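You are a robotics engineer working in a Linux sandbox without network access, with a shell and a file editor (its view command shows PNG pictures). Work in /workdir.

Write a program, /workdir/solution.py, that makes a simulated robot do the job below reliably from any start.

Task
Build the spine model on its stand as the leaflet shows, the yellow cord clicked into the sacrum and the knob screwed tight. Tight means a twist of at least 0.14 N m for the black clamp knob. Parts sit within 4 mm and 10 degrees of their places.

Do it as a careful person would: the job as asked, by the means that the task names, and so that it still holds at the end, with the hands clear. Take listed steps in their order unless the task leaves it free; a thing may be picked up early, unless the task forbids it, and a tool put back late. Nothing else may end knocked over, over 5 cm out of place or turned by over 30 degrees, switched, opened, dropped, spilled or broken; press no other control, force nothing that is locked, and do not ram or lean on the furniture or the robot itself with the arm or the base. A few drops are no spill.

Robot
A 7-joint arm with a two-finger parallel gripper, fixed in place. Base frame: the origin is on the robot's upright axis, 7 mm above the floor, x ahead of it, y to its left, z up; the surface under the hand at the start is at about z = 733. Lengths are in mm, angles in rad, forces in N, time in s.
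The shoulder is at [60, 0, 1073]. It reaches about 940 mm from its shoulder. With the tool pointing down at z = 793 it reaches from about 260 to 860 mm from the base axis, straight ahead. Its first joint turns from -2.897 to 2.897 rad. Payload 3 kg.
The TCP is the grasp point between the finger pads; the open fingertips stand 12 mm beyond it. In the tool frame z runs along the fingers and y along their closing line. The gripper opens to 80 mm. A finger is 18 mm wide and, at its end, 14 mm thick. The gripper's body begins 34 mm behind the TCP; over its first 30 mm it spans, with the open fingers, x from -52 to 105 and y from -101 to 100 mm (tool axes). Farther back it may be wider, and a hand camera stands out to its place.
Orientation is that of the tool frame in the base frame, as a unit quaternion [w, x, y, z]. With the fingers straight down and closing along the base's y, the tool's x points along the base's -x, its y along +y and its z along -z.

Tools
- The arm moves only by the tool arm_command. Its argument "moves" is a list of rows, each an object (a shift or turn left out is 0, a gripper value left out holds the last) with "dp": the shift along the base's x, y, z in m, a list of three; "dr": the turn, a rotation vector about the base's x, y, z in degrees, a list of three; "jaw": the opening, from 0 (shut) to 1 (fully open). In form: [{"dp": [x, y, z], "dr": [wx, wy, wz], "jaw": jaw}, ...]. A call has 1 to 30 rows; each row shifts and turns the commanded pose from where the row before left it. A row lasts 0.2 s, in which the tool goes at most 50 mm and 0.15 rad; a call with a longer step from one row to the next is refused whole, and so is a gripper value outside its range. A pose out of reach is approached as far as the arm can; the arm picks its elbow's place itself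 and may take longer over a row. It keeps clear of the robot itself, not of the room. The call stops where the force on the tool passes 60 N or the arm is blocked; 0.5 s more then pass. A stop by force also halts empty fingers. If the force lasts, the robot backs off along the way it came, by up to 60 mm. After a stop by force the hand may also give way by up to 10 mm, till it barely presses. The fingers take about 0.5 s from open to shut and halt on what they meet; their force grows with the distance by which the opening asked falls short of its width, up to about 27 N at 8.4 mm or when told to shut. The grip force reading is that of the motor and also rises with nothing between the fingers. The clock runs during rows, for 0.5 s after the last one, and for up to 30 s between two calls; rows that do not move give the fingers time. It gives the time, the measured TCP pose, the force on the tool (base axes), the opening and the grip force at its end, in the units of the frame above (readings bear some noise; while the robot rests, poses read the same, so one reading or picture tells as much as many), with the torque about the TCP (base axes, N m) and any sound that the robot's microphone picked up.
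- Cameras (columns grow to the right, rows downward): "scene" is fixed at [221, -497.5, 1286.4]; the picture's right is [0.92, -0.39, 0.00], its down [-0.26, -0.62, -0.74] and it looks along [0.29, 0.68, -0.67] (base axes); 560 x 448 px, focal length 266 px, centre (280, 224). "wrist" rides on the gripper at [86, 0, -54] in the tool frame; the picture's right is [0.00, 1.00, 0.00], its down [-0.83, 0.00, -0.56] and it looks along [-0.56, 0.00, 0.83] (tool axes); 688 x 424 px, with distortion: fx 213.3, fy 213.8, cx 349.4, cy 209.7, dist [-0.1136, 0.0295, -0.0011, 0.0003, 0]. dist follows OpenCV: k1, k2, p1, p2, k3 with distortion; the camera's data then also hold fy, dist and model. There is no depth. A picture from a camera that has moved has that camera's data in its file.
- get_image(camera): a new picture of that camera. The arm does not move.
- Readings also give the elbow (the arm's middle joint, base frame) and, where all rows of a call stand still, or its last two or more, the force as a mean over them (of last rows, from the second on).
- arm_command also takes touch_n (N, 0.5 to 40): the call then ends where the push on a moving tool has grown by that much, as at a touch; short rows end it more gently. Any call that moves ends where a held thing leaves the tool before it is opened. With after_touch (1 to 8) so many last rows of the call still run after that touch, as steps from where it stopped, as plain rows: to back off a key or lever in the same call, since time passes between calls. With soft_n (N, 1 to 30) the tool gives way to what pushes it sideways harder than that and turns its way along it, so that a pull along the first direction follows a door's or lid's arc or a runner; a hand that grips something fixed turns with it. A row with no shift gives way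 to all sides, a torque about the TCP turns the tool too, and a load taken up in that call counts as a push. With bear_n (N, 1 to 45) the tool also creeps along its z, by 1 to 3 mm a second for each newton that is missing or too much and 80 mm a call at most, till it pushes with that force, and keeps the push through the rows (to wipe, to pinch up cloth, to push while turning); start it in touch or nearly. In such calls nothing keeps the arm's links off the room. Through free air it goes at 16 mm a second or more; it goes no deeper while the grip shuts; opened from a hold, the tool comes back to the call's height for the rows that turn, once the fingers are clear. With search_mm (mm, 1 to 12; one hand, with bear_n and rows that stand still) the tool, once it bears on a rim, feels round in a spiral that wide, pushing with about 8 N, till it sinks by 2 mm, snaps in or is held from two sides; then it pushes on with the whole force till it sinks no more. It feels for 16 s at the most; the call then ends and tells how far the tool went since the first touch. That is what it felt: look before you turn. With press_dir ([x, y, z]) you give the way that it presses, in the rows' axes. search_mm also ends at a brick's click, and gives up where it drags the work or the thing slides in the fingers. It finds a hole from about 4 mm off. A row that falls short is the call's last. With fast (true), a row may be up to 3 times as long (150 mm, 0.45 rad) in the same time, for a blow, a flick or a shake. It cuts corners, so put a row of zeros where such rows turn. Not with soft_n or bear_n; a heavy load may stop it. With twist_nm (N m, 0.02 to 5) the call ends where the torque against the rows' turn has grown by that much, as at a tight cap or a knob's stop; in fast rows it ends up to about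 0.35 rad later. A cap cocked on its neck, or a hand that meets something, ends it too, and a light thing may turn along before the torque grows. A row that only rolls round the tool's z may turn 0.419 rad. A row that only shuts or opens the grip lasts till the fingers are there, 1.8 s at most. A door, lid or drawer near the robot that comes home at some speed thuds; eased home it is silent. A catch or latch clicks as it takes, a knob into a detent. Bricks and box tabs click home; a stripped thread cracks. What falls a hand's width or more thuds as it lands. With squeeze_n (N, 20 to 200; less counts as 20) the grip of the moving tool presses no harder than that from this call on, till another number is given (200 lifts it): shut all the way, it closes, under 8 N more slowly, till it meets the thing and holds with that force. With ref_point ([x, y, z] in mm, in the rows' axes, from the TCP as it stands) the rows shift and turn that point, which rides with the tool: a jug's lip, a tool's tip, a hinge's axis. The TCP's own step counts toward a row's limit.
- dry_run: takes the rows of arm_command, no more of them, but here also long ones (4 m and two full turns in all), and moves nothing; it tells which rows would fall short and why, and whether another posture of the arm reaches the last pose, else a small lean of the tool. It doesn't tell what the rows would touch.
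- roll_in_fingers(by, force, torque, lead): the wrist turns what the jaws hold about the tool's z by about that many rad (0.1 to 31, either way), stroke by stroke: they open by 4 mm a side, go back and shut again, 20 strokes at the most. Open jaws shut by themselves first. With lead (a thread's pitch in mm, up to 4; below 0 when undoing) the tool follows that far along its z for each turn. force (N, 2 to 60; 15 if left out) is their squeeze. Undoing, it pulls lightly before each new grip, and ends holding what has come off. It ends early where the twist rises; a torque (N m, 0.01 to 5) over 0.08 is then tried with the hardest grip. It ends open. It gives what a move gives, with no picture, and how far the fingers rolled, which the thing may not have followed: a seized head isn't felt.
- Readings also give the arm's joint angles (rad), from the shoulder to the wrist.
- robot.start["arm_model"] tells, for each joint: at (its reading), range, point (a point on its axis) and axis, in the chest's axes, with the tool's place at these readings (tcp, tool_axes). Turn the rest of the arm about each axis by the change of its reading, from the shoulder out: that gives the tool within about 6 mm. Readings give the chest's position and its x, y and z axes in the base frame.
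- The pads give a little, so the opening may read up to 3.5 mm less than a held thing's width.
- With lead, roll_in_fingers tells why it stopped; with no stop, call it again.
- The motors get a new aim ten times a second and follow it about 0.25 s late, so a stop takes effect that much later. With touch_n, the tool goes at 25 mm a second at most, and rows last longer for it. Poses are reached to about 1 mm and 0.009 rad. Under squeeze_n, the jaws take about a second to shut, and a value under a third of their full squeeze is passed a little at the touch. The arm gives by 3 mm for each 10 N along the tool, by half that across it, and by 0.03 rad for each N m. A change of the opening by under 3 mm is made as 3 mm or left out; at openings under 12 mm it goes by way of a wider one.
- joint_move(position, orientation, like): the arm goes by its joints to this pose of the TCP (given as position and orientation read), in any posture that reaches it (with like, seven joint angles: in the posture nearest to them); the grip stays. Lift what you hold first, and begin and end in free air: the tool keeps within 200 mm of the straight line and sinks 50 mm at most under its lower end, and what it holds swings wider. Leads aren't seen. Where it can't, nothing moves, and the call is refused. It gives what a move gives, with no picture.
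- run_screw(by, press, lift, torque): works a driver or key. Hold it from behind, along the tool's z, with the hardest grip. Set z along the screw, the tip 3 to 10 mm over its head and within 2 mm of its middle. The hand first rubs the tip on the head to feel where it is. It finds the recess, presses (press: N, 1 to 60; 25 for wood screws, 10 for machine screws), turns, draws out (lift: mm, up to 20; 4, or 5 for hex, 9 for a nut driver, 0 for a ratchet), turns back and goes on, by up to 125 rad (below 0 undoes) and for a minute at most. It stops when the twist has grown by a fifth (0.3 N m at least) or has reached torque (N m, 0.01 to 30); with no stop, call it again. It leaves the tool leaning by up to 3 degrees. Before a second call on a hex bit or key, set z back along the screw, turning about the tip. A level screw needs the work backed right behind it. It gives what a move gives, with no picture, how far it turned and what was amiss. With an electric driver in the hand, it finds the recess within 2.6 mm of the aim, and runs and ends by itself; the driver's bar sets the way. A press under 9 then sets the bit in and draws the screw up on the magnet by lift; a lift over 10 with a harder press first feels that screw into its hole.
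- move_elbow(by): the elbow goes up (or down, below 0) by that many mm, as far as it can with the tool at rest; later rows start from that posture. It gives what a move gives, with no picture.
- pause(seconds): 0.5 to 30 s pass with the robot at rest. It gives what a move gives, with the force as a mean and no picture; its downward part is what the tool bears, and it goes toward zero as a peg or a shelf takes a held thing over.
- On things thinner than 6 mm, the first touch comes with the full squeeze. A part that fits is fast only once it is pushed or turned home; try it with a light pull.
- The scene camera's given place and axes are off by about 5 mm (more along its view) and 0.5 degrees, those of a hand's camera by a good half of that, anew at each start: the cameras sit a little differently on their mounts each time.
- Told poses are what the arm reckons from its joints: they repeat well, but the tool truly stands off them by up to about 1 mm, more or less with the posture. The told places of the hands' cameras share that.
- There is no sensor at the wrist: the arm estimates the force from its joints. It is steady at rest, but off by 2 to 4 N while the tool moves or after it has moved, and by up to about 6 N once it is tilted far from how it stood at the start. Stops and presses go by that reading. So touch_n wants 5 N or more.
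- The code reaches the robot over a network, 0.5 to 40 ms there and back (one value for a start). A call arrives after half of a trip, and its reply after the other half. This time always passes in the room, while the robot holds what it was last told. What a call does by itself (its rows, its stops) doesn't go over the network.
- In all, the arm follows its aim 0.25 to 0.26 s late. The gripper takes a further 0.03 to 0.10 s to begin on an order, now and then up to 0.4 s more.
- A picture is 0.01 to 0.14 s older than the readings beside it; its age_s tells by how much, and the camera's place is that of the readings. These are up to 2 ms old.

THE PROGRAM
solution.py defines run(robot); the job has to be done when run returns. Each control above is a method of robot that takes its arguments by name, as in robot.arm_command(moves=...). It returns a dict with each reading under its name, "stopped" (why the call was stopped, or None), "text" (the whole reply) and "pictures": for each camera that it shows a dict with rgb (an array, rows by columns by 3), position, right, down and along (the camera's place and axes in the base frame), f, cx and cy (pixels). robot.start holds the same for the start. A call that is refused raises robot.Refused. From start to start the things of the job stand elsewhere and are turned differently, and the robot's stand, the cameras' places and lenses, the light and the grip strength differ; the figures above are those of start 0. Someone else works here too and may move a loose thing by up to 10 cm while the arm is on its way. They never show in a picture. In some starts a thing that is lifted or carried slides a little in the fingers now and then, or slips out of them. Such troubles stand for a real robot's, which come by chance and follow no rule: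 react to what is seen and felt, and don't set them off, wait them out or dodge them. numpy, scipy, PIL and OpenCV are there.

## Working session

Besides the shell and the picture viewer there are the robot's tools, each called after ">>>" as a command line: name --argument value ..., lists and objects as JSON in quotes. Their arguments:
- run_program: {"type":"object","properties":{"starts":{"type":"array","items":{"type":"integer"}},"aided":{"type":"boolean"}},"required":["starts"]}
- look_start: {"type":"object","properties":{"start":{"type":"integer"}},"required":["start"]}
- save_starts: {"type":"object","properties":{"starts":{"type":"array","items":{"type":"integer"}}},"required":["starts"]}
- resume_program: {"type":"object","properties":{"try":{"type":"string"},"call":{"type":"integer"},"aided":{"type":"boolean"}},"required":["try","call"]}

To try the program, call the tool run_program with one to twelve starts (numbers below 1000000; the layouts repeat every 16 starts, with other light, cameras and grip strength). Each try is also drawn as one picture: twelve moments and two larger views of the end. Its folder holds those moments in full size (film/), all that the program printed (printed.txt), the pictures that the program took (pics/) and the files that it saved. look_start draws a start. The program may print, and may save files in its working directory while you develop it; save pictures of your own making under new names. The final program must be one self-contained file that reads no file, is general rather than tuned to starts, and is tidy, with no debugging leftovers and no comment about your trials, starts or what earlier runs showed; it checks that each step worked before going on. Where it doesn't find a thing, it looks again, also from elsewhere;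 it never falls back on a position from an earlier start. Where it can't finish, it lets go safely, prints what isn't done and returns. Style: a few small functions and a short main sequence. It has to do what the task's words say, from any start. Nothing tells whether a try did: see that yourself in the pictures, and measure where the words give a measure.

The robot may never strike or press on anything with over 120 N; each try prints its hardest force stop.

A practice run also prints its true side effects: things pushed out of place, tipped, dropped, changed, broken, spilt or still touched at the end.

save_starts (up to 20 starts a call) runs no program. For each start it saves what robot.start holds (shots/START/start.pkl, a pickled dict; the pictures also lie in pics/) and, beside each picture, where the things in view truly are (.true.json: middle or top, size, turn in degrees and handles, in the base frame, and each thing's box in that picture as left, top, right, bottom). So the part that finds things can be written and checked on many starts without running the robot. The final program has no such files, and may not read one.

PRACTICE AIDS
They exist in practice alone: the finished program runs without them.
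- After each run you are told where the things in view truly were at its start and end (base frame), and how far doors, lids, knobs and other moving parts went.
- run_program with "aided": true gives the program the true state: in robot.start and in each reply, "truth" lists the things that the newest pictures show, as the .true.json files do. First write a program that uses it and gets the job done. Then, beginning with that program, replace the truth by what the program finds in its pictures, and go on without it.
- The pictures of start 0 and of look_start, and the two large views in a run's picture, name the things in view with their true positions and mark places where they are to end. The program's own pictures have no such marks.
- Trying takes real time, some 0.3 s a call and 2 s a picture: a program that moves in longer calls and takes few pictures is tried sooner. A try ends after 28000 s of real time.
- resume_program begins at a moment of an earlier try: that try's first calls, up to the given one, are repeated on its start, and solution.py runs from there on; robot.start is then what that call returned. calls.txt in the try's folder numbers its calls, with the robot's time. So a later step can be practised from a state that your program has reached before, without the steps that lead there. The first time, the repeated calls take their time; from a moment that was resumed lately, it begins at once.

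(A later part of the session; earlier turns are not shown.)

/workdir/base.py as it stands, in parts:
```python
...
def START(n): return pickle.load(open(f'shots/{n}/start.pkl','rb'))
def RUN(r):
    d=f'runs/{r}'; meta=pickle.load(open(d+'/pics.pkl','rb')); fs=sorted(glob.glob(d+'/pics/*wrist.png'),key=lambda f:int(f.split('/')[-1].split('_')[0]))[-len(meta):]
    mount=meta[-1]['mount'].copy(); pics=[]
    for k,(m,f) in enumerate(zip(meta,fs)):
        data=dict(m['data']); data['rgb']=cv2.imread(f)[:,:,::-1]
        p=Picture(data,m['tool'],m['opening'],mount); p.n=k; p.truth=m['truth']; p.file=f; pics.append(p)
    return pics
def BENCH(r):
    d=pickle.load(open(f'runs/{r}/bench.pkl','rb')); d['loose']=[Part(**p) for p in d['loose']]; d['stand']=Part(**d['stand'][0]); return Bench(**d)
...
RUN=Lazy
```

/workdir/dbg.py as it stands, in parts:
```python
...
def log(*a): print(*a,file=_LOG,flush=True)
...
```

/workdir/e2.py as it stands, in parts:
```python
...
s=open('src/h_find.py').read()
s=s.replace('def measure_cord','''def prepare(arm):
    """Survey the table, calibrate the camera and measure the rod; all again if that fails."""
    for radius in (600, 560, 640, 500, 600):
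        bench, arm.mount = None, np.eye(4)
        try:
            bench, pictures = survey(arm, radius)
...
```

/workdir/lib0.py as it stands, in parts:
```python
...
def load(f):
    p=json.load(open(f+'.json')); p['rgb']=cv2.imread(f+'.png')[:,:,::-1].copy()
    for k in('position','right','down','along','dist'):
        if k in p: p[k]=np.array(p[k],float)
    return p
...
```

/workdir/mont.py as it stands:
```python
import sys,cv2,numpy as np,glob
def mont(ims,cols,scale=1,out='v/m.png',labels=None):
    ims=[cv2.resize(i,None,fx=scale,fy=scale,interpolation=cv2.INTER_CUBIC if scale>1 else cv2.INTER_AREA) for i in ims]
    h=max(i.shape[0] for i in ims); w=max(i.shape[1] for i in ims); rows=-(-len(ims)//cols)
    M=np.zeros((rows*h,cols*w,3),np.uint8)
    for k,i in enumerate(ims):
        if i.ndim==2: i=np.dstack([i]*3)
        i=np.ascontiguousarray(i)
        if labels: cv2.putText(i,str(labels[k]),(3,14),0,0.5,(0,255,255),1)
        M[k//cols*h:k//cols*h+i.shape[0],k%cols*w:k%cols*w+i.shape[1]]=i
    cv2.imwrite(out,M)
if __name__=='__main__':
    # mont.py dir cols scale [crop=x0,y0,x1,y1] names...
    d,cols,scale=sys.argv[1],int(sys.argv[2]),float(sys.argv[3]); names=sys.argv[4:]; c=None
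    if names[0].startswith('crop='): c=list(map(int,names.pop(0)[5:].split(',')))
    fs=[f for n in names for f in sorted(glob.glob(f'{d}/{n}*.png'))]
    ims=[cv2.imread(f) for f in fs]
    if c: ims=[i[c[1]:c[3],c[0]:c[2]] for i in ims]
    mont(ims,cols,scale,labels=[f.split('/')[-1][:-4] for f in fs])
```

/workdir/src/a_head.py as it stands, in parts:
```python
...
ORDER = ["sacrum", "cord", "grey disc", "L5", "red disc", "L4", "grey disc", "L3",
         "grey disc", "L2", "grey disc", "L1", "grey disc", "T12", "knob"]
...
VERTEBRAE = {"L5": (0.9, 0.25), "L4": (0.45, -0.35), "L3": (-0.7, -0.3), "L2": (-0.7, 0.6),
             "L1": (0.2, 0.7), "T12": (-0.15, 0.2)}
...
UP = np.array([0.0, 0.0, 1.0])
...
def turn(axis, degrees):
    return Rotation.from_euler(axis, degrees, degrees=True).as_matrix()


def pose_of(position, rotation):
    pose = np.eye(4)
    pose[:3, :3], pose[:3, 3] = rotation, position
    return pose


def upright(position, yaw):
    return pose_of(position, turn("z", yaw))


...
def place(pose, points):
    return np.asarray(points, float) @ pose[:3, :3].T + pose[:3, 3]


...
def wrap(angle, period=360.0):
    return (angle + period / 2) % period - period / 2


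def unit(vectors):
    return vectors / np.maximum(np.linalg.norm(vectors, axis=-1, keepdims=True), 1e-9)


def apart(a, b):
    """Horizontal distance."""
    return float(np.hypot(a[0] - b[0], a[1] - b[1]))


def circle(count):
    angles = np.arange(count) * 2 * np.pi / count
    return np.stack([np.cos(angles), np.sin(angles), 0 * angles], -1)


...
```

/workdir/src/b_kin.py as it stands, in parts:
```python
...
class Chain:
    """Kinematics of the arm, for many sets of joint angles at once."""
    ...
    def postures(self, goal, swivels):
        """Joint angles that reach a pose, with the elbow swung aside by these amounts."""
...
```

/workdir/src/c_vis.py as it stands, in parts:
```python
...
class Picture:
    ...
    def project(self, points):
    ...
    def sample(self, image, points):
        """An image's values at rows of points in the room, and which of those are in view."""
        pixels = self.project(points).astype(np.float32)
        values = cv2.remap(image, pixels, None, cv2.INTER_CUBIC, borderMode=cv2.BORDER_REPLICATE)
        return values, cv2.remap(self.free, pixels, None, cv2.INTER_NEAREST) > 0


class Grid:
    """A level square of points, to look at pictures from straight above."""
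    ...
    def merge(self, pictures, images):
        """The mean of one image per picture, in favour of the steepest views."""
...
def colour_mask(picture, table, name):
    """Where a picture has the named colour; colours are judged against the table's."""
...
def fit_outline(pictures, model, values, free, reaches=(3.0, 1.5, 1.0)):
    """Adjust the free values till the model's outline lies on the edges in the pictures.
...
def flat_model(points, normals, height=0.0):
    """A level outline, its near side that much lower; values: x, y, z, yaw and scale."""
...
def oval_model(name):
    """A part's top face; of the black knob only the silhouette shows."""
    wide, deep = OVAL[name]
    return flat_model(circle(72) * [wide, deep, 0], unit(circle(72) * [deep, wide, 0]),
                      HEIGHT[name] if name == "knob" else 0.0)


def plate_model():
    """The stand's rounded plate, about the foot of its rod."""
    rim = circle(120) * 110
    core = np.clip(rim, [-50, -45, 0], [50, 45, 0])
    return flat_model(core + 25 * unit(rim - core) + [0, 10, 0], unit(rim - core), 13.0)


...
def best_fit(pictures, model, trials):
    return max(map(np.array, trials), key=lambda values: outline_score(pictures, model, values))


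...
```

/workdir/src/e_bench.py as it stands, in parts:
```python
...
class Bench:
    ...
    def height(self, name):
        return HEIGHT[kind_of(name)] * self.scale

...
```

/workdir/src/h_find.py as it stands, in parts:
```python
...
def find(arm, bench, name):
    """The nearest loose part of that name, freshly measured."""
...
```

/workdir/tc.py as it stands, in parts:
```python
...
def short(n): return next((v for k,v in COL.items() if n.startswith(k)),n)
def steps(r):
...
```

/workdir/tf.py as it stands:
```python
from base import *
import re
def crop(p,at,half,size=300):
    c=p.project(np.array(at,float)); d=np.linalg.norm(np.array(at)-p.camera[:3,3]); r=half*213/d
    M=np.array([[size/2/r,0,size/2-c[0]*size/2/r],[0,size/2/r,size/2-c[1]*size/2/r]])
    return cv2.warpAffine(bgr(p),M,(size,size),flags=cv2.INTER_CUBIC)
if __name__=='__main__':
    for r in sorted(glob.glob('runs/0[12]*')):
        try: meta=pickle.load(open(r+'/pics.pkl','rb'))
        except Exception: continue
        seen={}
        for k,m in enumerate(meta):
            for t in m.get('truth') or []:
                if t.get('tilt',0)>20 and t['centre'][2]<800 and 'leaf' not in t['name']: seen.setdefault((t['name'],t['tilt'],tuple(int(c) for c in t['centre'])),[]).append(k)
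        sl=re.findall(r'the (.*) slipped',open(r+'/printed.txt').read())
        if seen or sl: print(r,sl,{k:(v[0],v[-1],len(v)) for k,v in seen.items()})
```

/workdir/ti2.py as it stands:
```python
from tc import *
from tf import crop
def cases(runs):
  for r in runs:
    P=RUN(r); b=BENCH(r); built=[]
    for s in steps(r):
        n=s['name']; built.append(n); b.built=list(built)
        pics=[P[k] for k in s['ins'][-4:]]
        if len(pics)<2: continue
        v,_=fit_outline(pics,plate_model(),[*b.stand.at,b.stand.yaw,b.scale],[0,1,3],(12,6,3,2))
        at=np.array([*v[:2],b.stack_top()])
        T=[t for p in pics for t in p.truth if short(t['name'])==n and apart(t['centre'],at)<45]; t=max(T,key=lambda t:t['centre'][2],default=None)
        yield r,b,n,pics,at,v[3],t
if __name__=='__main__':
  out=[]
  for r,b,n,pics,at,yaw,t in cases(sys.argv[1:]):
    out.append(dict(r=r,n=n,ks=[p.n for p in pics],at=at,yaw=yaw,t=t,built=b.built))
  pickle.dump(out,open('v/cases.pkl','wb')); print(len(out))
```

View /workdir/v/m.png

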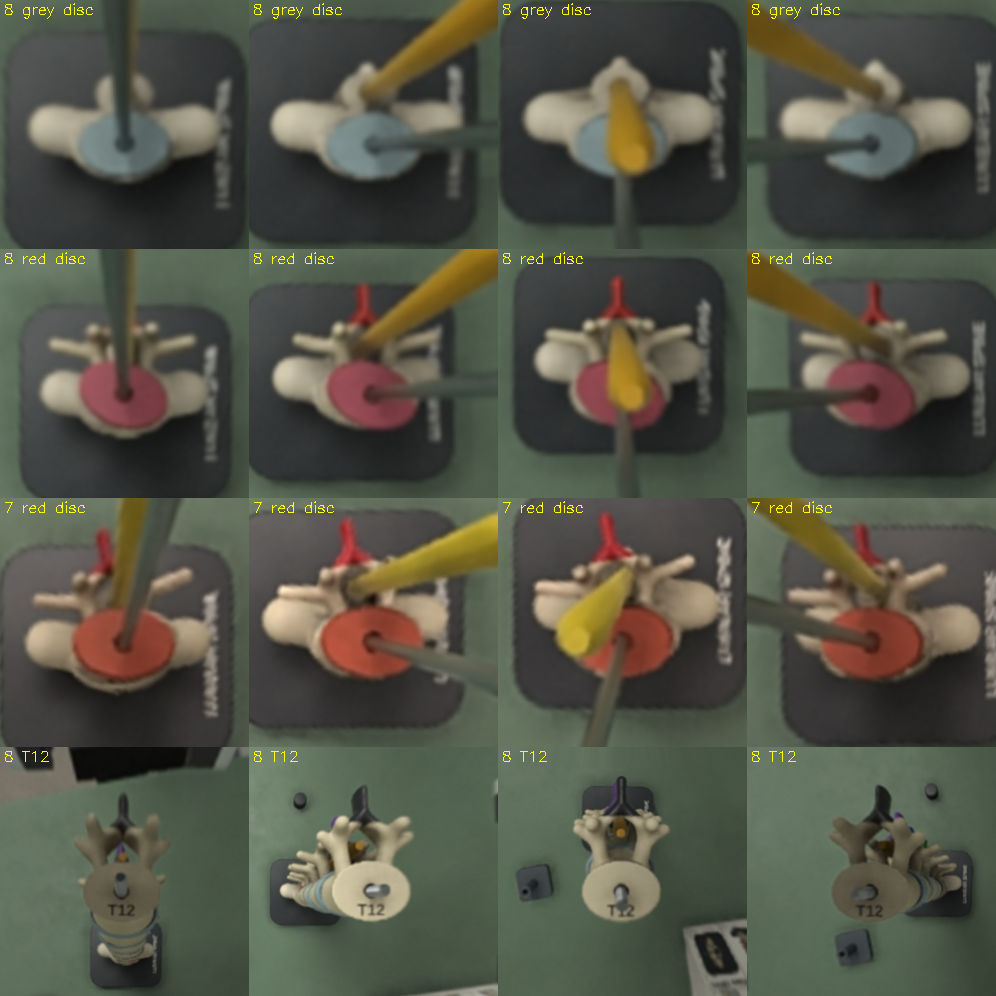

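```bash
cd /workdir; cat > ti4.py <<'E'
from ti2 import *
C=pickle.load(open('v/cases.pkl','rb'))
def hide(p,pts): cv2.fillConvexPoly(p.free,cv2.convexHull(np.round(p.project(pts)).astype(np.int32)),0)
def meas(b,pics,n,at,yaw):
    model=oval_model(n)
    start=best_fit(pics,model,([*at,yaw+d,b.scale] for d in range(-90,90,5)))
    v,sh=fit_outline(pics,model,start,[0,1,3,4],(2,1,1))
    return v,sh
last=None; E=[]
for i,c in enumerate(C):
    n=c['n']
    if c['r']!=last: P=RUN(c['r']); b=BENCH(c['r']); last=c['r']; print('\n',last)
    if n in('cord',): continue
    pics=[P[k] for k in c['ks']]; pose=upright(c['at'],c['yaw'])
    for p in pics:
        for y,r,top in ((0,4.5,294),(28,7,268)):
            h=b.z+top*b.scale-c['at'][2]
            if h>0 and (y==0 or n!='sacrum'): hide(p,place(pose,np.vstack([circle(8)*r+[0,y*b.scale,z] for z in (0,h)])))
    t0=time.time(); v,sh=meas(b,pics,n,c['at'],c['yaw']); dt=time.time()-t0
    # wrong hypothesis: the next part is on
    nx=ORDER[len(c['built'])+(n=='sacrum')] if n!='knob' else n
    v2,sh2=meas(b,pics,nx,c['at']+UP*b.height(nx),c['yaw'])
    def col(n,at):
        name={'grey disc':'grey','red disc':'red','knob':'dark'}.get(n,'bone'); s=[]
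        for p in pics:
            val,seen=p.sample(p.colour-b.colour,[at+circle(24)*10]); s.append(val[seen])
        return np.median(np.vstack(s),0)
    e=wrap(v[3]-c['t']['yaw'],180) if c['t'] else 99
    print('%-4s true %5.1f err %5.1f off %s sc %.2f sh %.2f | wrong sc %.2f sh %.2f | %s'%(n[:4],wrap(c['t']['yaw']-c['yaw'],180),e,(v[:2]-c['at'][:2]).round(1),v[4]/b.scale,sh,v2[4]/b.scale,sh2,col(n,c['at'])))
E
python3 ti4.py
```

```text
 024_start8
sacr true   0.1 err  -1.0 off [ 0.5 -0.9] sc 1.00 sh 0.77 | wrong sc 0.96 sh 0.28 | [0.2  0.06 0.63]
grey true   2.8 err  -4.4 off [-0.1 -1.3] sc 1.02 sh 0.60 | wrong sc 0.96 sh 0.33 | [0.02 0.18 0.33]
L5   true   0.9 err   0.6 off [ 0.8 -0.4] sc 1.00 sh 0.88 | wrong sc 1.09 sh 0.51 | [ 0.22 -0.    0.38]
red  true -20.0 err   1.8 off [ 0.5 -0.8] sc 1.04 sh 0.75 | wrong sc 0.98 sh 0.32 | [0.81 0.3  0.03]
L4   true   0.8 err  -0.3 off [ 0.8 -0.4] sc 1.00 sh 0.82 | wrong sc 1.04 sh 0.43 | [ 0.22 -0.    0.34]
grey true  -0.2 err  -1.8 off [-0.3 -1. ] sc 1.02 sh 0.73 | wrong sc 1.00 sh 0.25 | [0.02 0.18 0.31]
L3   true  -4.0 err  -0.6 off [ 0.4 -1.2] sc 0.99 sh 0.89 | wrong sc 0.98 sh 0.37 | [ 0.22 -0.    0.37]
grey true  -0.2 err  -2.2 off [-0.2 -0.7] sc 1.01 sh 0.61 | wrong sc 1.02 sh 0.19 | [0.02 0.18 0.22]
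L2   true   2.9 err  -0.8 off [ 0.3 -0.5] sc 0.98 sh 0.87 | wrong sc 1.05 sh 0.32 | [ 0.22 -0.01  0.38]
grey true  11.6 err   0.3 off [-0.7 -0.9] sc 1.02 sh 0.45 | wrong sc 1.01 sh 0.14 | [0.02 0.18 0.17]
L1   true   2.5 err  -0.9 off [-0.5 -1. ] sc 0.97 sh 0.75 | wrong sc 0.99 sh 0.20 | [ 0.22 -0.    0.15]
grey true  -0.5 err  -8.5 off [-0.  -0.5] sc 1.01 sh 0.46 | wrong sc 1.03 sh 0.10 | [0.02 0.18 0.14]
T12  true  -0.5 err   0.5 off [-0.1 -0.9] sc 0.96 sh 0.67 | wrong sc 1.02 sh 0.07 | [ 0.22 -0.    0.13]

 024_start7
sacr true  -0.5 err  -0.1 off [ 0.7 -0.3] sc 1.00 sh 0.77 | wrong sc 0.95 sh 0.27 | [0.23 0.01 0.52]
grey true   0.5 err   8.1 off [-0.4 -0.9] sc 1.06 sh 0.64 | wrong sc 0.97 sh 0.33 | [0.05 0.19 0.06]
L5   true   9.5 err  -0.4 off [0.3 0.4] sc 0.99 sh 0.94 | wrong sc 1.08 sh 0.43 | [ 0.26 -0.02  0.21]
red  true  -1.4 err   4.1 off [-0.4 -0.5] sc 1.05 sh 0.66 | wrong sc 1.03 sh 0.35 | [ 0.87 -0.09 -0.35]
L4   true   1.5 err  -0.5 off [ 0.7 -0.4] sc 0.99 sh 0.88 | wrong sc 1.01 sh 0.36 | [ 0.26 -0.02  0.21]
grey true  -0.5 err  -2.0 off [-0.3 -0.4] sc 0.99 sh 0.75 | wrong sc 1.02 sh 0.32 | [0.04 0.19 0.09]
L3   true   3.5 err  -1.1 off [0.8 0.2] sc 0.99 sh 0.89 | wrong sc 1.03 sh 0.32 | [ 0.26 -0.02  0.16]
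grey true   2.4 err  -4.0 off [-0.3  0.1] sc 1.02 sh 0.59 | wrong sc 1.00 sh 0.27 | [0.04 0.19 0.05]
L2   true   2.5 err  -0.8 off [0.7 0.1] sc 0.99 sh 0.89 | wrong sc 1.01 sh 0.34 | [ 0.26 -0.02  0.12]
grey true   2.5 err  -4.8 off [-0.2 -0.2] sc 1.00 sh 0.53 | wrong sc 0.97 sh 0.18 | [0.04 0.19 0.03]
L1   true  -0.7 err  -1.3 off [-0.3  0.2] sc 0.98 sh 0.75 | wrong sc 1.02 sh 0.27 | [ 0.26 -0.02  0.12]
grey true   0.5 err  -3.9 off [0.3 0. ] sc 1.00 sh 0.54 | wrong sc 0.99 sh 0.10 | [ 0.04  0.19 -0.01]
T12  true  -0.5 err  -0.2 off [-0.3 -0.2] sc 0.98 sh 0.58 | wrong sc 1.04 sh 0.10 | [ 0.26 -0.01  0.08]
knob true -12.5 err -77.5 off [0.  0.2] sc 0.98 sh 0.48 | wrong sc 1.01 sh 0.12 | [ 0.16  0.14 -0.9 ]

 024_start13
sacr true   0.1 err   0.6 off [-0.3 -0.2] sc 1.00 sh 0.78 | wrong sc 1.07 sh 0.35 | [ 0.21 -0.07  0.12]
grey true  -2.9 err  -6.0 off [-0.7 -0.8] sc 1.02 sh 0.62 | wrong sc 0.98 sh 0.38 | [-0.01  0.12  0.12]
L5   true   4.4 err  -0.8 off [-0.4  0. ] sc 0.99 sh 0.81 | wrong sc 1.07 sh 0.46 | [ 0.22 -0.05  0.03]
red  true   5.2 err   2.5 off [-0.6 -0.5] sc 1.05 sh 0.75 | wrong sc 0.97 sh 0.36 | [ 0.95  0.04 -0.33]
L4   true  -1.7 err  -0.7 off [-0.   0.5] sc 0.99 sh 0.86 | wrong sc 1.02 sh 0.46 | [ 0.22 -0.05 -0.02]
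grey true  -0.7 err  -4.2 off [ 0.3 -0.2] sc 1.00 sh 0.81 | wrong sc 1.03 sh 0.31 | [-0.01  0.12  0.02]
L3   true  -2.6 err  -0.8 off [-0.7  0.5] sc 0.98 sh 0.95 | wrong sc 0.99 sh 0.38 | [ 0.22 -0.04  0.03]
grey true  -1.6 err  -1.9 off [-0.  -0.2] sc 1.00 sh 0.67 | wrong sc 1.02 sh 0.24 | [-0.01  0.12  0.07]
L2   true   4.2 err  -0.9 off [-0.3 -0.2] sc 0.98 sh 0.92 | wrong sc 0.99 sh 0.37 | [ 0.22 -0.05 -0.03]
grey true   0.2 err  -2.9 off [-0.1 -0. ] sc 1.00 sh 0.69 | wrong sc 1.01 sh 0.19 | [-0.    0.13  0.  ]
L1   true   1.4 err  -0.2 off [-0.3  0.5] sc 0.97 sh 0.80 | wrong sc 1.01 sh 0.30 | [ 0.22 -0.05 -0.17]
grey true   1.4 err   0.1 off [-0.1 -0.6] sc 0.97 sh 0.67 | wrong sc 1.00 sh 0.16 | [-0.    0.12 -0.12]
T12  true   0.4 err   0.3 off [-0.3 -0. ] sc 0.97 sh 0.62 | wrong sc 1.00 sh 0.14 | [ 0.22 -0.05 -0.17]
knob true   5.7 err -51.7 off [0.5 0.1] sc 1.00 sh 0.60 | wrong sc 1.03 sh 0.16 | [ 0.14  0.11 -1.25]

 024_start15
sacr true  -0.2 err  -0.4 off [ 0.3 -0.8] sc 1.00 sh 0.79 | wrong sc 1.06 sh 0.34 | [0.2  0.04 0.2 ]
grey true  -2.6 err  -3.3 off [-0.1 -0.5] sc 1.01 sh 0.69 | wrong sc 0.96 sh 0.32 | [0.01 0.2  0.18]
L5   true   1.6 err   0.5 off [ 0.3 -0.2] sc 1.00 sh 0.85 | wrong sc 1.09 sh 0.40 | [0.22 0.02 0.11]
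red  true   1.5 err  -3.2 off [ 0.  -0.5] sc 1.02 sh 0.62 | wrong sc 1.02 sh 0.38 | [ 0.84  0.06 -0.27]
L4   true   3.7 err   0.2 off [ 0.4 -0.1] sc 1.00 sh 0.85 | wrong sc 1.01 sh 0.36 | [0.21 0.02 0.16]
grey true  -4.5 err   0.6 off [-0.3 -1.2] sc 1.02 sh 0.77 | wrong sc 0.98 sh 0.39 | [0.01 0.2  0.11]
L3   true  -1.4 err  -0.3 off [ 0.5 -1.4] sc 0.99 sh 0.81 | wrong sc 0.97 sh 0.37 | [0.22 0.02 0.07]
grey true   3.7 err  -1.9 off [-0.5 -1.1] sc 1.01 sh 0.65 | wrong sc 1.00 sh 0.31 | [0.02 0.2  0.12]
L2   true   3.8 err  -0.5 off [ 0.2 -0.2] sc 0.99 sh 0.88 | wrong sc 1.00 sh 0.37 | [0.21 0.02 0.04]
grey true  -1.7 err  -0.7 off [-0.7 -0.9] sc 1.02 sh 0.52 | wrong sc 0.99 sh 0.27 | [0.01 0.2  0.04]
L1   true   0.4 err   0.2 off [-0.6 -1. ] sc 0.98 sh 0.74 | wrong sc 0.99 sh 0.28 | [ 0.21  0.01 -0.01]
grey true   1.4 err   0.2 off [-0.8 -0.3] sc 0.98 sh 0.62 | wrong sc 0.98 sh 0.24 | [ 0.01  0.2  -0.1 ]
T12  true  -1.7 err   0.1 off [0.1 0.1] sc 0.98 sh 0.58 | wrong sc 0.99 sh 0.19 | [ 0.21  0.02 -0.12]

 024_start1
sacr true  -0.6 err   1.3 off [-0.5  0. ] sc 1.00 sh 0.73 | wrong sc 0.97 sh 0.34 | [ 0.21 -0.06  0.42]
grey true  -2.5 err  -4.5 off [-1.9 -0.6] sc 1.04 sh 0.67 | wrong sc 0.96 sh 0.38 | [0.02 0.11 0.16]
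L5   true   3.4 err   0.5 off [-0.6  0.1] sc 1.00 sh 0.80 | wrong sc 1.08 sh 0.42 | [ 0.22 -0.02  0.29]
red  true  -2.6 err   0.4 off [-1.  -0.4] sc 1.05 sh 0.75 | wrong sc 1.00 sh 0.30 | [ 0.91  0.08 -0.2 ]
L4   true   0.6 err   0.3 off [-0.4  0.3] sc 1.00 sh 0.86 | wrong sc 1.02 sh 0.33 | [ 0.23 -0.02  0.26]
grey true   5.4 err  -5.0 off [-1.1 -0.8] sc 1.04 sh 0.70 | wrong sc 1.01 sh 0.28 | [0.02 0.11 0.19]
L3   true  -0.5 err  -1.0 off [-0.2  0.4] sc 1.00 sh 0.85 | wrong sc 0.99 sh 0.37 | [ 0.23 -0.03  0.3 ]
grey true   1.3 err  -0.7 off [-0.3 -0.9] sc 1.00 sh 0.73 | wrong sc 0.99 sh 0.24 | [0.02 0.11 0.08]
```

```bash
cd /workdir; cat > ti5.py <<'E'
from ti2 import *
C=pickle.load(open('v/cases.pkl','rb'))
def hide(p,pts): cv2.fillConvexPoly(p.free,cv2.convexHull(np.round(p.project(pts)).astype(np.int32)),0)
last=None; E=[]; ims=[]
for i,c in enumerate(C):
    n=c['n']
    if c['r']!=last: P=RUN(c['r']); b=BENCH(c['r']); last=c['r']; print(last)
    if 'disc' not in n: continue
    pics=[P[k] for k in c['ks']]; pose=upright(c['at'],c['yaw'])
    for p in pics:
        for y,r,top in ((0,4.5,294),(28,7,268)):
            h=b.z+top*b.scale-c['at'][2]
            if h>0 and (y==0 or n!='sacrum'): hide(p,place(pose,np.vstack([circle(8)*r+[0,y*b.scale,z] for z in (0,h)])))
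    g=Grid(c['at']-UP*4,32,0.5)
    def ang(w):
        m=cv2.moments(w.astype(np.float32)); return np.degrees(np.arctan2(2*m['mu11'],m['mu20']-m['mu02']))/2, m['m00']/4/b.scale**2/np.pi/22.7/15.9
    m=g.merge(pics,[colour_mask(p,b.colour,n.split()[0]) for p in pics]); a1=ang((m>0.5)|(g.radius<10))
    def tint(p):
        r,gr,bl=(p.rgb/np.exp([b.colour[0],0,b.colour[1]])).transpose(2,0,1)
        return np.maximum(bl-np.maximum(r,gr) if n=='grey disc' else r-1.3*gr,0)
    T=[tint(p) for p in pics]
    m2=g.merge(pics,T); lev=np.median(m2[(g.radius>7)&(g.radius<13)]); w=np.maximum(np.clip(m2/lev*2-0.4,0,1),g.radius<10)*(g.radius<28*b.scale); a2=ang(w)
    for p,t in zip(pics,T): p.rgb=np.dstack([np.minimum(t/lev,0.8)*60]*3).astype(np.float32)
    model=flat_model(circle(72)*[22.7,15.9,0],unit(circle(72)*[15.9,22.7,0]),8)
    start=best_fit(pics,model,([*c['at'],c['yaw']+d,b.scale] for d in range(-90,90,5)))
    v,sh=fit_outline(pics,model,start,[0,1,3,4],(2,1,1))
    ty=c['t']['yaw']; E.append([wrap(a-ty,180) for a in (a1[0],a2[0],v[3])])
    print('%-4s true %5.1f'%(n[:4],wrap(ty-c['yaw'],180)),np.array(E[-1]).round(1),'area %.2f %.2f sh %.2f'%(a1[1],a2[1],sh))
    ims.append(np.vstack([np.clip(m,0,1)*255,w*255]).astype(np.uint8))
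print(np.mean(E,0),np.std(E,0),np.abs(E).max(0)); mont(ims,10)
E
python3 ti5.py
```

```text
024_start8
grey true   2.8 [ 0.8  0.3 -0.7] area 1.09 0.99 sh 0.99
red  true -20.0 [-4.6 -1.1 -1.3] area 1.08 1.09 sh 0.97
grey true  -0.2 [-0.1 -0.   0.1] area 1.09 1.03 sh 0.81
grey true  -0.2 [-0.1 -0.4 -0.6] area 1.09 1.04 sh 0.82
grey true  11.6 [-2.7 -1.4 -1.8] area 1.08 1.07 sh 0.60
grey true  -0.5 [-1.9  0.9 -0.2] area 1.10 1.08 sh 0.60
024_start7
grey true   0.5 [-1.1 -0.9 -0.8] area 1.03 0.96 sh 1.00
red  true  -1.4 [-0.8  0.1  0. ] area 1.12 1.12 sh 1.00
grey true  -0.5 [-0.8 -1.1 -0.8] area 1.07 1.01 sh 0.93
grey true   2.4 [-1.2 -0.6 -0. ] area 1.08 1.05 sh 0.71
grey true   2.5 [-0.9 -0.2 -0.4] area 1.08 1.07 sh 0.70
grey true   0.5 [-6.1  0.6 -1.3] area 1.06 1.11 sh 0.57
024_start13
grey true  -2.9 [-0.9 -0.5 -0.3] area 1.00 0.94 sh 1.00
red  true   5.2 [-2.3 -0.4 -0.4] area 1.14 1.08 sh 1.00
grey true  -0.7 [-0.7 -0.2 -0.3] area 1.05 1.02 sh 0.80
grey true  -1.6 [-0.1  0.3 -0.6] area 1.06 1.04 sh 0.86
grey true   0.2 [-0.9 -0.3 -0.5] area 1.01 1.05 sh 0.74
grey true   1.4 [ 0.1 -0.2 -1. ] area 0.95 1.07 sh 0.48
024_start15
grey true  -2.6 [ 1.5 -0.4  0.1] area 1.09 1.01 sh 0.93
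red  true   1.5 [-0.7 -0.4 -0.7] area 1.13 1.09 sh 0.98
grey true  -4.5 [1.5 0.6 1.3] area 1.09 1.04 sh 0.87
grey true   3.7 [-0.4 -0.7 -1.1] area 1.08 1.05 sh 0.86
grey true  -1.7 [-1.2 -0.5 -1.4] area 1.08 1.07 sh 0.72
grey true   1.4 [ 3.7 -3.1 -1.7] area 0.98 1.10 sh 0.69
024_start1
grey true  -2.5 [-0.8 -0.7 -0.2] area 0.93 0.88 sh 0.92
red  true  -2.6 [-56.4   0.   -0.1] area 1.18 1.11 sh 0.93
grey true   5.4 [ 0.8  0.6 -1.2] area 1.01 0.97 sh 0.74
grey true   1.3 [-1.8 -1.9 -2.5] area 1.03 1.03 sh 0.67
[-2.79 -0.42 -0.66] [10.47  0.8   0.73] [56.38  3.05  2.53]
```

```bash
cd /workdir; for r in 016_start10 016_start2 016_start3 016_start6 016_start8 024_start2 024_start8; do echo $r; python3 - $r <<'E'
import sys,re
L=open(f'runs/{sys.argv[1]}/log.txt').read().split('\n'); w=None; prev=None
for l in L:
    if l.startswith('grip'): name=l[5:12]; g=prev; w=prev[2]
    if l.startswith(('feed','seated')): w=None
    m=re.match(r'\s+>.*?([\d.]+) (?:\(\d+\) )?(\[.*?\]) F.* w ([\d.]+)',l)
    if m:
        cur=(float(m.group(1)),m.group(2),float(m.group(3)))
        if w and cur[2]<w-6: print('  ',name,'grip at',g[1],'last held',prev[1],'lost by',cur[1],l[l.find('{'):][:60] if '{' in l else ''); w=None
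        prev=cur
E
done; for s in 1 7 8 13 15 3 4 6 9 10 12; do echo $s $(grep -o 'gap .*' runs/024_start$s/log.txt | cut -c5- | tr '\n' ' '); done
```

```text
016_start10
   sacrum  grip at [269.9, 547.6, 778.9] last held [723.1, 4.9, 988.9] lost by [723.0, 4.8, 988.6] 
   grey di grip at [579.0, -25.7, 756.1] last held [578.7, -25.4, 815.8] lost by [578.6, -25.1, 1087.5] {'heard': 'thud', 'stopped in row 7': 'the held thing left t
   L4 46.5 grip at [313.9, 329.2, 757.6] last held [795.3, -38.9, 754.8] lost by [795.3, -38.9, 754.8] 
   L3 44.1 grip at [645.9, 153.2, 757.7] last held [794.9, 324.6, 755.9] lost by [794.9, 324.8, 756.0] 
   grey di grip at [794.9, 324.8, 756.0] last held [740.4, 299.3, 1086.3] lost by [712.1, 288.4, 1095.9] {'heard': 'thud'}
   L2 41.7 grip at [614.7, -83.3, 757.5] last held [574.2, -28.0, 754.9] lost by [574.0, -28.1, 754.9] 
   grey di grip at [574.0, -28.1, 754.9] last held [574.0, -28.1, 754.9] lost by [574.0, -27.6, 815.3] {'stopped in row 6': 'the held thing left the tool; the comm
   L1 39.3 grip at [560.9, 640.0, 757.3] last held [570.5, -26.5, 755.1] lost by [570.5, -26.4, 755.1] 
016_start2
   sacrum  grip at [631.8, 98.5, 785.6] last held [850.2, 58.2, 1009.5] lost by [850.4, 58.4, 1009.9] 
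   L5 53.3 grip at [496.2, 696.4, 762.6] last held [745.5, 3.9, 756.9] lost by [745.5, 4.0, 756.8] 
   L4 50.7 grip at [358.0, 312.4, 762.1] last held [539.2, 140.9, 757.6] lost by [539.3, 140.9, 757.6] 
   L3 48.1 grip at [785.5, 351.0, 761.4] last held [785.5, 351.0, 761.4] lost by [784.8, 350.7, 821.7] {'stopped in row 6': 'the held thing left the tool; the comm
   L3 48.1 grip at [760.0, 333.9, 761.4] last held [888.0, 237.3, 760.5] lost by [888.0, 237.3, 760.5] 
   L2 45.1 grip at [802.1, 148.2, 761.7] last held [791.9, -94.0, 757.6] lost by [791.5, -93.2, 757.6] 
   L1 42.5 grip at [510.9, 396.6, 762.0] last held [915.4, -114.9, 760.2] lost by [915.4, -114.8, 760.0] 
016_start3
   sacrum  grip at [473.4, 439.5, 781.7] last held [767.9, -82.2, 1004.8] lost by [767.6, -83.0, 1004.6] 
   L5 53.0 grip at [699.9, 565.6, 756.9] last held [699.9, 565.6, 756.9] lost by [700.2, 565.7, 817.7] {'stopped in row 6': 'the held thing left the tool; the comm
   L5 53.0 grip at [538.6, 401.1, 757.4] last held [567.7, 11.3, 753.3] lost by [567.7, 11.2, 752.9] 
   L4 50.4 grip at [488.6, 251.3, 757.1] last held [506.8, 167.4, 752.8] lost by [506.8, 167.4, 752.8] 
   L3 47.9 grip at [636.9, 204.0, 757.8] last held [478.4, 28.1, 752.9] lost by [478.6, 28.0, 753.0] 
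   L2 45.2 grip at [676.4, 80.4, 758.2] last held [627.1, -221.1, 753.1] lost by [627.3, -221.5, 753.1] 
   L1 42.6 grip at [542.3, 610.1, 757.8] last held [383.4, -144.2, 752.8] lost by [383.4, -144.3, 752.8] 
   grey di grip at [383.4, -144.3, 752.8] last held [383.2, -144.4, 1107.4] lost by [601.6, -78.0, 1157.4] {'heard': 'thud'}
016_start6
   sacrum  grip at [441.8, 241.0, 779.7] last held [692.1, -55.0, 1002.7] lost by [692.3, -54.7, 1002.5] 
   grey di grip at [495.4, 102.2, 754.2] last held [494.7, 99.9, 753.0] lost by [493.7, 103.4, 753.3] {'stops so far': '3, the hardest at 60 N', 'stopped in row 1
   grey di grip at [493.7, 103.4, 753.3] last held [494.0, 106.3, 753.0] lost by [497.4, 104.7, 753.0] {'stops so far': '6, the hardest at 78 N', 'stopped in row 1
   red dis grip at [701.9, 23.9, 753.2] last held [701.4, 25.4, 753.3] lost by [701.9, 26.1, 753.2] {'stops so far': '8, the hardest at 78 N', 'stopped in row 1
   L4 50.5 grip at [761.7, 302.8, 756.4] last held [761.7, 302.8, 756.4] lost by [762.0, 302.2, 816.5] {'stops so far': '8, the hardest at 78 N', 'stopped in row 6
   grey di grip at [370.5, 129.4, 752.7] last held [367.1, 129.4, 753.0] lost by [367.6, 128.5, 754.2] {'stops so far': '12, the hardest at 152 N', 'stopped in row
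   L3 47.8 grip at [642.5, 309.5, 756.3] last held [703.8, -156.3, 753.2] lost by [703.9, -158.5, 753.4] {'stops so far': '13, the hardest at 152 N', 'stopped in row
   L2 45.1 grip at [797.3, -16.5, 755.9] last held [604.8, -171.1, 754.5] lost by [602.9, -172.9, 754.5] {'stops so far': '14, the hardest at 152 N'}
   grey di grip at [602.9, -172.9, 754.5] last held [600.3, -172.5, 1109.3] lost by [654.1, 133.6, 1106.0] {'heard': 'thud, thud', 'stops so far': '14, the hardest at 
016_start8
   sacrum  grip at [411.3, 194.5, 780.8] last held [743.3, -213.8, 994.3] lost by [743.7, -213.1, 994.4] 
   L5 51.2 grip at [598.0, 489.9, 758.3] last held [598.1, 489.6, 818.0] lost by [598.3, 490.3, 940.6] {'heard': 'thud', 'stopped in row 4': 'the held thing left t
   L5 51.2 grip at [594.8, 528.2, 758.7] last held [615.5, -294.0, 755.1] lost by [615.4, -294.0, 755.0] 
   L4 48.6 grip at [479.9, 160.4, 759.1] last held [560.6, -204.2, 755.6] lost by [560.6, -204.2, 755.6] 
   L3 46.0 grip at [724.6, 118.4, 758.5] last held [463.3, -229.9, 755.4] lost by [463.2, -229.9, 755.4] 
   grey di grip at [842.7, -188.8, 759.0] last held [888.7, -76.6, 758.5] lost by [888.7, -76.6, 758.5] 
   L1 41.1 grip at [452.7, 452.3, 758.9] last held [653.3, -373.1, 755.7] lost by [653.3, -373.2, 755.7] 
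024_start2
   cord 10 grip at [841.5, 101.6, 974.9] last held [712.7, 84.4, 1316.3] lost by [693.5, 145.7, 1315.7] {'heard': 'thud'}
024_start8
   L3 52.3 grip at [807.3, 97.6, 761.4] last held [724.9, 117.8, 765.4] lost by [724.9, 117.7, 765.4] 
   grey di grip at [463.4, -229.3, 756.6] last held [462.8, -229.5, 1101.5] lost by [485.3, -216.6, 1103.4] {'heard': 'thud'}
   L2 42.9 grip at [784.2, -42.6, 766.0] last held [784.0, -42.4, 1107.1] lost by [769.9, -68.6, 1099.6] {'heard': 'thud'}
1 -0.1 4.5 1.4 6.0 0.9 4.0 0.9 4.6
7 -0.1 6.4 2.1 3.9 1.3 8.0 1.4 5.1 1.6 4.2
8 0.2 3.6 2.1 4.6 1.7 3.3 2.9 3.5 0.4 4.3
13 0.2 4.4 1.8 4.8 3.2 4.6 1.9 4.0 1.0 4.6
15 0.1 7.5 1.2 6.7 1.4 6.2 0.6 5.1 1.3 5.1
3 0.1 5.6
4 0.7 58.6
6 1.1
9 -0.1 3.6
10 0.3 4.4
12 0.2
```

```bash
cd /workdir; for f in runs/024_start*/log.txt runs/021_start*/log.txt; do echo -n "${f:5:11} "; grep -B3 -m1 -E "snap|click" $f | grep ' > ' | sed -E 's/.*, ([0-9.]+)\] F \[.*, (.*)\] Mz.*w ([0-9.]+) q.*\](.*)/\1:\2\4/' | tr '\n' ' ' | cut -c1-150; grep -E "^cord" $f | tail -1 | sed -E 's/ +/ /g' | cut -c1-100; done; cat > ti6.py <<'E'
from tc import *
for r in sys.argv[1:]:
    P=RUN(r); b=BENCH(r); txt=r
    for s in steps(r):
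        pics=[P[k] for k in s['ins'][-4:]]
        v,_=fit_outline(pics,plate_model(),[*b.stand.at,b.stand.yaw,b.scale],[0,1,3],(12,6,3,2))
        w,sh=fit_outline([P[s['o']]],plate_model(),v,[0,1,3],(12,6,3,2))
        txt+=' %.1f/%.1f/%.2f'%(apart(v,w),w[3]-v[3],sh)
    print(txt)
E
python3 ti6.py 024_start8 024_start7 024_start13 024_start15
```

```text
024_start1/ 991.8:-0.1  991.6:5.3  991.6:9.4  990.8:12.6 {'heard': 'snap'} 
cord [ 703.24 -245.98 1005.39] [ 703.9 -246.27 1005.64] [ 0.05 -0.82] 0.6618357487922706
024_start10 984.0:-0.8  981.8:3.4  980.6:6.8 {'heard': 'snap'} 
cord [461.76 108.12 993.52] [461.46 107.38 994.27] [ 0.32 -0.19] 0.8405797101449275
024_start12 989.6:0.7  987.8:4.0  986.8:7.9 {'heard': 'snap'} 
cord [625.98 -36.36 999.51] [ 626.4 -36.64 1002.51] [-0.55 -0.8 ] 0.7874396135265701
024_start13 988.5:-0.9  986.4:1.1  986.3:6.4  985.2:9.0 {'heard': 'snap'} 
cord [663.96 162.78 999.67] [ 664.18 163.18 1000.17] [-0.43 -0.41] 0.7294685990338164
024_start15 992.8:1.2  992.7:7.0  992.6:14.5  991.9:18.4 {'heard': 'snap'} 
cord [ 607.08 90.38 1005.35] [ 605.72 90.64 1006.1 ] [-0.89 1. ] 0.7198067632850241
024_start2/ cord [670. -48. 990.97] [678.13 -56.26 997.22] [ 0.65 -2.21] 0.17391304347826086
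024_start3/ 998.6:0.0  996.7:1.6  996.5:6.1  995.8:9.5 {'heard': 'snap'} 
cord [ 806.56 81.59 1011.13] [ 806.09 81.85 1011.88] [-1.25 -0.89] 0.8019323671497585
024_start4/ 1001.7:5.2  1001.7:9.5  1001.6:14.6  1000.7:17.8 {'heard': 'snap'} 
cord [ 697.07 157. 1016.41] [ 697.29 157.53 1016.91] [-0.04 0.51] 0.8502415458937198
024_start6/ 1000.8:0.2  998.9:1.4  997.9:5.7 {'heard': 'snap'} 
cord [ 642.93 159.38 1012.49] [ 642.5 158.75 1013.74] [-0.42 0.24] 0.7004830917874396
024_start7/ 1025.8:-0.2  1023.7:2.0  1023.6:7.4  1022.5:13.5 {'heard': 'snap'} 
cord [ 605.8 -71.2 1038.95] [ 605.03 -70.76 1039.7 ] [0.5 0.3] 0.7632850241545893
024_start8/ 991.2:8.0  991.1:13.2  991.0:18.9  989.9:24.6 {'heard': 'snap'} 
cord [ 602.77 -60.85 1004.74] [ 601.46 -60.77 1005.49] [-0.12 -0.57] 0.7681159420289855
024_start9/ 992.3:20.3  992.2:26.5  992.1:32.2  991.3:36.6 {'heard': 'snap'} 
cord [ 409.31 347.44 1006.92] [ 408.87 347.13 1007.67] [-0.77 0.28] 0.6473429951690821
021_start0/ 1007.8:1.1  993.1:1.7  991.0:2.8 {'heard': 'snap'} 
cord [ 461.24 -82.77 1005.14] [ 459.21 -83.75 1006.64] [-2.18 -0.43] 0.8599033816425121
021_start5/ 1010.1:-2.0  1009.1:2.8  1008.2:7.0 {'heard': 'snap'} 
cord [ 725.49 -34.4 1023.39] [ 726.44 -33.75 1024.39] [-0.26 0.84] 0.7874396135265701
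024_start8 0.0/0.0/0.00 0.3/-0.2/0.82 0.7/-0.4/0.74 0.5/-0.8/0.74 0.6/0.1/0.82 0.2/-0.0/0.83 0.1/0.1/0.78 0.5/0.2/0.81 0.4/0.0/0.72 0.5/0.2/0.79 0.3/-0.1/0.75 0.1/-0.5/0.82 0.7/-0.5/0.76 1.0/-0.3/0.73
024_start7 0.0/0.0/0.00 1.0/0.4/0.76 0.2/-0.2/0.72 0.2/0.2/0.75 0.9/0.2/0.80 0.8/-0.1/0.78 0.5/0.1/0.72 0.6/-0.0/0.73 0.5/0.0/0.80 0.6/0.3/0.66 0.2/-0.1/0.72 0.1/0.2/0.76 0.1/0.2/0.67 0.3/-0.2/0.72 0.5/0.2/0.74
024_start13 0.0/0.0/0.00 0.2/-0.3/0.90 0.2/-0.4/0.92 0.2/0.0/0.87 0.3/-0.3/0.90 0.4/0.3/0.84 0.2/-0.2/0.81 0.1/-0.0/0.88 0.4/-0.4/0.76 0.9/-0.3/0.78 1.1/-0.2/0.82 0.3/-0.1/0.72 0.3/-0.2/0.85 0.4/-0.0/0.78 0.5/0.8/0.75
024_start15 5.5/-2.5/0.34 0.6/-0.0/0.90 1.0/0.1/0.95 0.8/0.4/0.89 0.6/0.0/0.89 1.1/0.2/0.92 0.6/-0.3/0.76 1.0/0.0/0.85 0.9/0.3/0.87 1.2/0.5/0.85 0.6/-0.4/0.83 0.9/-0.2/0.85 0.5/-0.2/0.84 0.5/-0.3/0.80
```

```bash
cd /workdir; cat tp.py | head -50; cat > tq4.py <<'E'
from base import *
from tc import short
ch=Chain(START(0)); z=740
for n in range(16):
    T={}
    for f in glob.glob(f'shots/{n}/pics/*.true.json'):
        d=json.load(open(f)); d=d if isinstance(d,list) else d.get('things',d)
        for t in d: T[t['name'],tuple(t['centre'])]=t
    r=sorted(((int(apart(t['centre'],ch.shoulder)),short(t['name'])[:4]) for t in T.values() if 'leaf' not in t['name']))
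    print(n,len(r),r[-3:],r[0])
def reach(off,bank,leans):
    best=0
    for lean in leans:
      for s in (0,180):
       for bk in {bank,-bank}:
        for r in range(max(best,780),1000,5):
            g=pose_of([60+r,0,z+15],turn('z',90+off+s)@turn('x',bk)@turn('y',180+lean))@upright(UP*-7.5,0)
            if not len(ch.postures(g,(0,0.35,-0.35))): break
            best=r
    return best
for off in (0,15,30,45,90): print(off,[reach(off,b,(0,12,-12,22,-22,32,-32,42,50)) for b in (0,14)])
E
python3 tq4.py
```

```text
# offline planner check from the truth
from base import *
log=lambda *a:None
NAMES={'red tipped':'L5','orange tipped':'L4','green tipped':'L3','blue tipped':'L2','purple tipped':'L1','black tipped':'T12','grey spinal':'grey disc','red spinal':'red disc','model sacrum':'sacrum','yellow spinal':'cord','black clamp':'knob','model stand':'stand'}
def short(n): return NAMES.get(' '.join(n.split()[:2]))
def things(L):
    out=[]
    for f in glob.glob('shots/*/pics/*.true.json'):
        if int(f.split('/')[1])%16!=L: continue
        d=json.load(open(f)); d=d if isinstance(d,list) else d['things']
        for t in d:
            if short(t['name']) and all(apart(t['centre'],o['centre'])>20 for o in out): out.append(t)
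    return out
def truth_bench(L,pull=0):
    T=things(L); st=[t for t in T if t['name']=='model stand'][0]; s=st['size'][2]/294; z=st['foot_top_z'][0]
    b=Bench(None,z,s,outline=np.array([[250,-700],[1100,-700],[1100,900],[250,900]],np.float32))
    for t in T:
        n=short(t['name']); k=kind_of(n); off={'stand':-10,'sacrum':-11.3,'vertebra':-22}.get(k,0)*s
        p=Part(n,place(upright([*t['centre'][:2],z+b.height(n)],t['yaw']),[0,off,0]),t['yaw'])
        if n=='stand': b.stand=p; p.at+=p.pose[:3,1]*pull; b.tip=np.append(p.at[:2],z+294*s)
        else: b.loose.append(p)
    b.socket=place(b.stand.pose,np.array([0,28,50])*s); b.cord_top=b.socket+UP*202*s
    return b
class A: pass
if __name__=='__main__':
  for L in map(int,sys.argv[1:]):
    b=truth_bench(L%100,L//100); L%=100; arm=A(); arm.chain=Chain(START(L)); out=[]; t0=time.time()
    for n in ORDER:
        ps=[p for p in b.loose if p.name==n]
        if not ps: out.append(n+':?'); b.built.append(n); continue
        p=min(ps,key=lambda p:apart(p.at,b.stand.at)); posts=b.posts(p); h=plan_fitting(arm,b,p,posts); tag=''
        if not h:
            f=plan_fetching(arm,b,p,posts); tag='F' if f else 'NOFETCH'
            if f:
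                tag+='%dw%d'%(round(lean_of(f.grip)),f.width/b.scale); q=f.to_goal.poses[0]@np.linalg.inv(f.grip); p.at,p.yaw=q[:3,3],bearing(q[:3,0]); h=plan_fitting(arm,b,p,posts)
        if h:
            gap=place(h.to_goal.poses[0],UP*PAD)[2]-place(h.grip,UP*PAD)[2]-b.height(n)-b.stack_top()
            tag+='%s%s(%.0f,%.0f)'%('l%d'%round(lean_of(h.grip)) if abs(h.grip[2,0])>.01 else '','g%d'%gap if gap>7 and n!='cord' else '',h.to_part.cost,h.to_goal.cost)
        out.append(n[:2]+':'+tag)
        if not h: break
        b.loose.remove(p); b.built.append(n)
        if n=='cord': b.loose.append(Part('holder',p.at))
    print(L,'%ds'%(time.time()-t0),' '.join(out),flush=True)
0 16 [(755, 'knob'), (841, 'L2'), (859, 'L5')] (419, 'L4')
1 16 [(767, 'grey'), (859, 'red '), (867, 'L2')] (334, 'L4')
2 16 [(842, 'L5'), (861, 'grey'), (863, 'grey')] (410, 'L4')
3 16 [(786, 'T12'), (832, 'L5'), (855, 'knob')] (353, 'grey')
4 16 [(790, 'L3'), (802, 'T12'), (830, 'grey')] (381, 'sacr')
5 16 [(748, 'grey'), (776, 'L5'), (878, 'grey')] (379, 'grey')
6 16 [(784, 'L4'), (803, 'T12'), (834, 'L1')] (338, 'grey')
7 16 [(792, 'L5'), (792, 'grey'), (806, 'knob')] (433, 'grey')
8 16 [(749, 'L5'), (805, 'grey'), (833, 'grey')] (371, 'knob')
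9 16 [(788, 'L2'), (803, 'L5'), (822, 'grey')] (488, 'stan')
10 16 [(756, 'knob'), (803, 'grey'), (826, 'L1')] (403, 'L4')
11 16 [(770, 'grey'), (775, 'knob'), (863, 'L5')] (335, 'L2')
12 16 [(750, 'grey'), (759, 'L5'), (760, 'L2')] (410, 'grey')
13 16 [(754, 'L2'), (772, 'L5'), (789, 'grey')] (354, 'L1')
14 16 [(781, 'grey'), (814, 'knob'), (855, 'L5')] (454, 'grey')
15 16 [(747, 'grey'), (775, 'L2'), (807, 'grey')] (292, 'sacr')
0 [795, 840]
15 [810, 850]
30 [845, 870]
45 [870, 885]
90 [895, 895]
```

```bash
cd /workdir; cat > tv3.py <<'E'
from tc import *
r='024_start13'; P=RUN(r); b=BENCH(r); ims=[]; ims2=[]
last=None; done=set()
for l in open(f'runs/{r}/log.txt'):
    if l.startswith('   pic'): last=int(l.split()[1])
    m=re.findall(r"name='(\w+)', at=array\(\[(.*?)\]\), yaw=np.float64\((.*?)\)",l)
    if l.startswith('look_at') and len(m)==2 and m[1][0] in VERTEBRAE and m[1][0] not in done:
        n,at,yaw=m[1]; done.add(n); at=np.array(at.split(','),float)
        for k,out in((last,ims),(last+1,ims2)):
            p=P[k]; g=Grid(np.zeros(3),54,0.5); pts=place(upright(at,float(yaw)),(g.points*[1,-1,1]+[0,20,-9])*b.scale)
            im=np.ascontiguousarray(np.clip(p.sample(p.rgb,pts)[0][:,:,::-1],0,255).astype(np.uint8))
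            for x in range(-50,51,10):
                for y in range(-20,71,10): cv2.circle(im,(108+2*x,108-2*(y-20)),1 if (x%30 or y%30) else 2,(0,255,255),-1)
            out.append(im)
mont(ims+ims2,6)
E
python3 tv3.py
```

```text
(no output)
```

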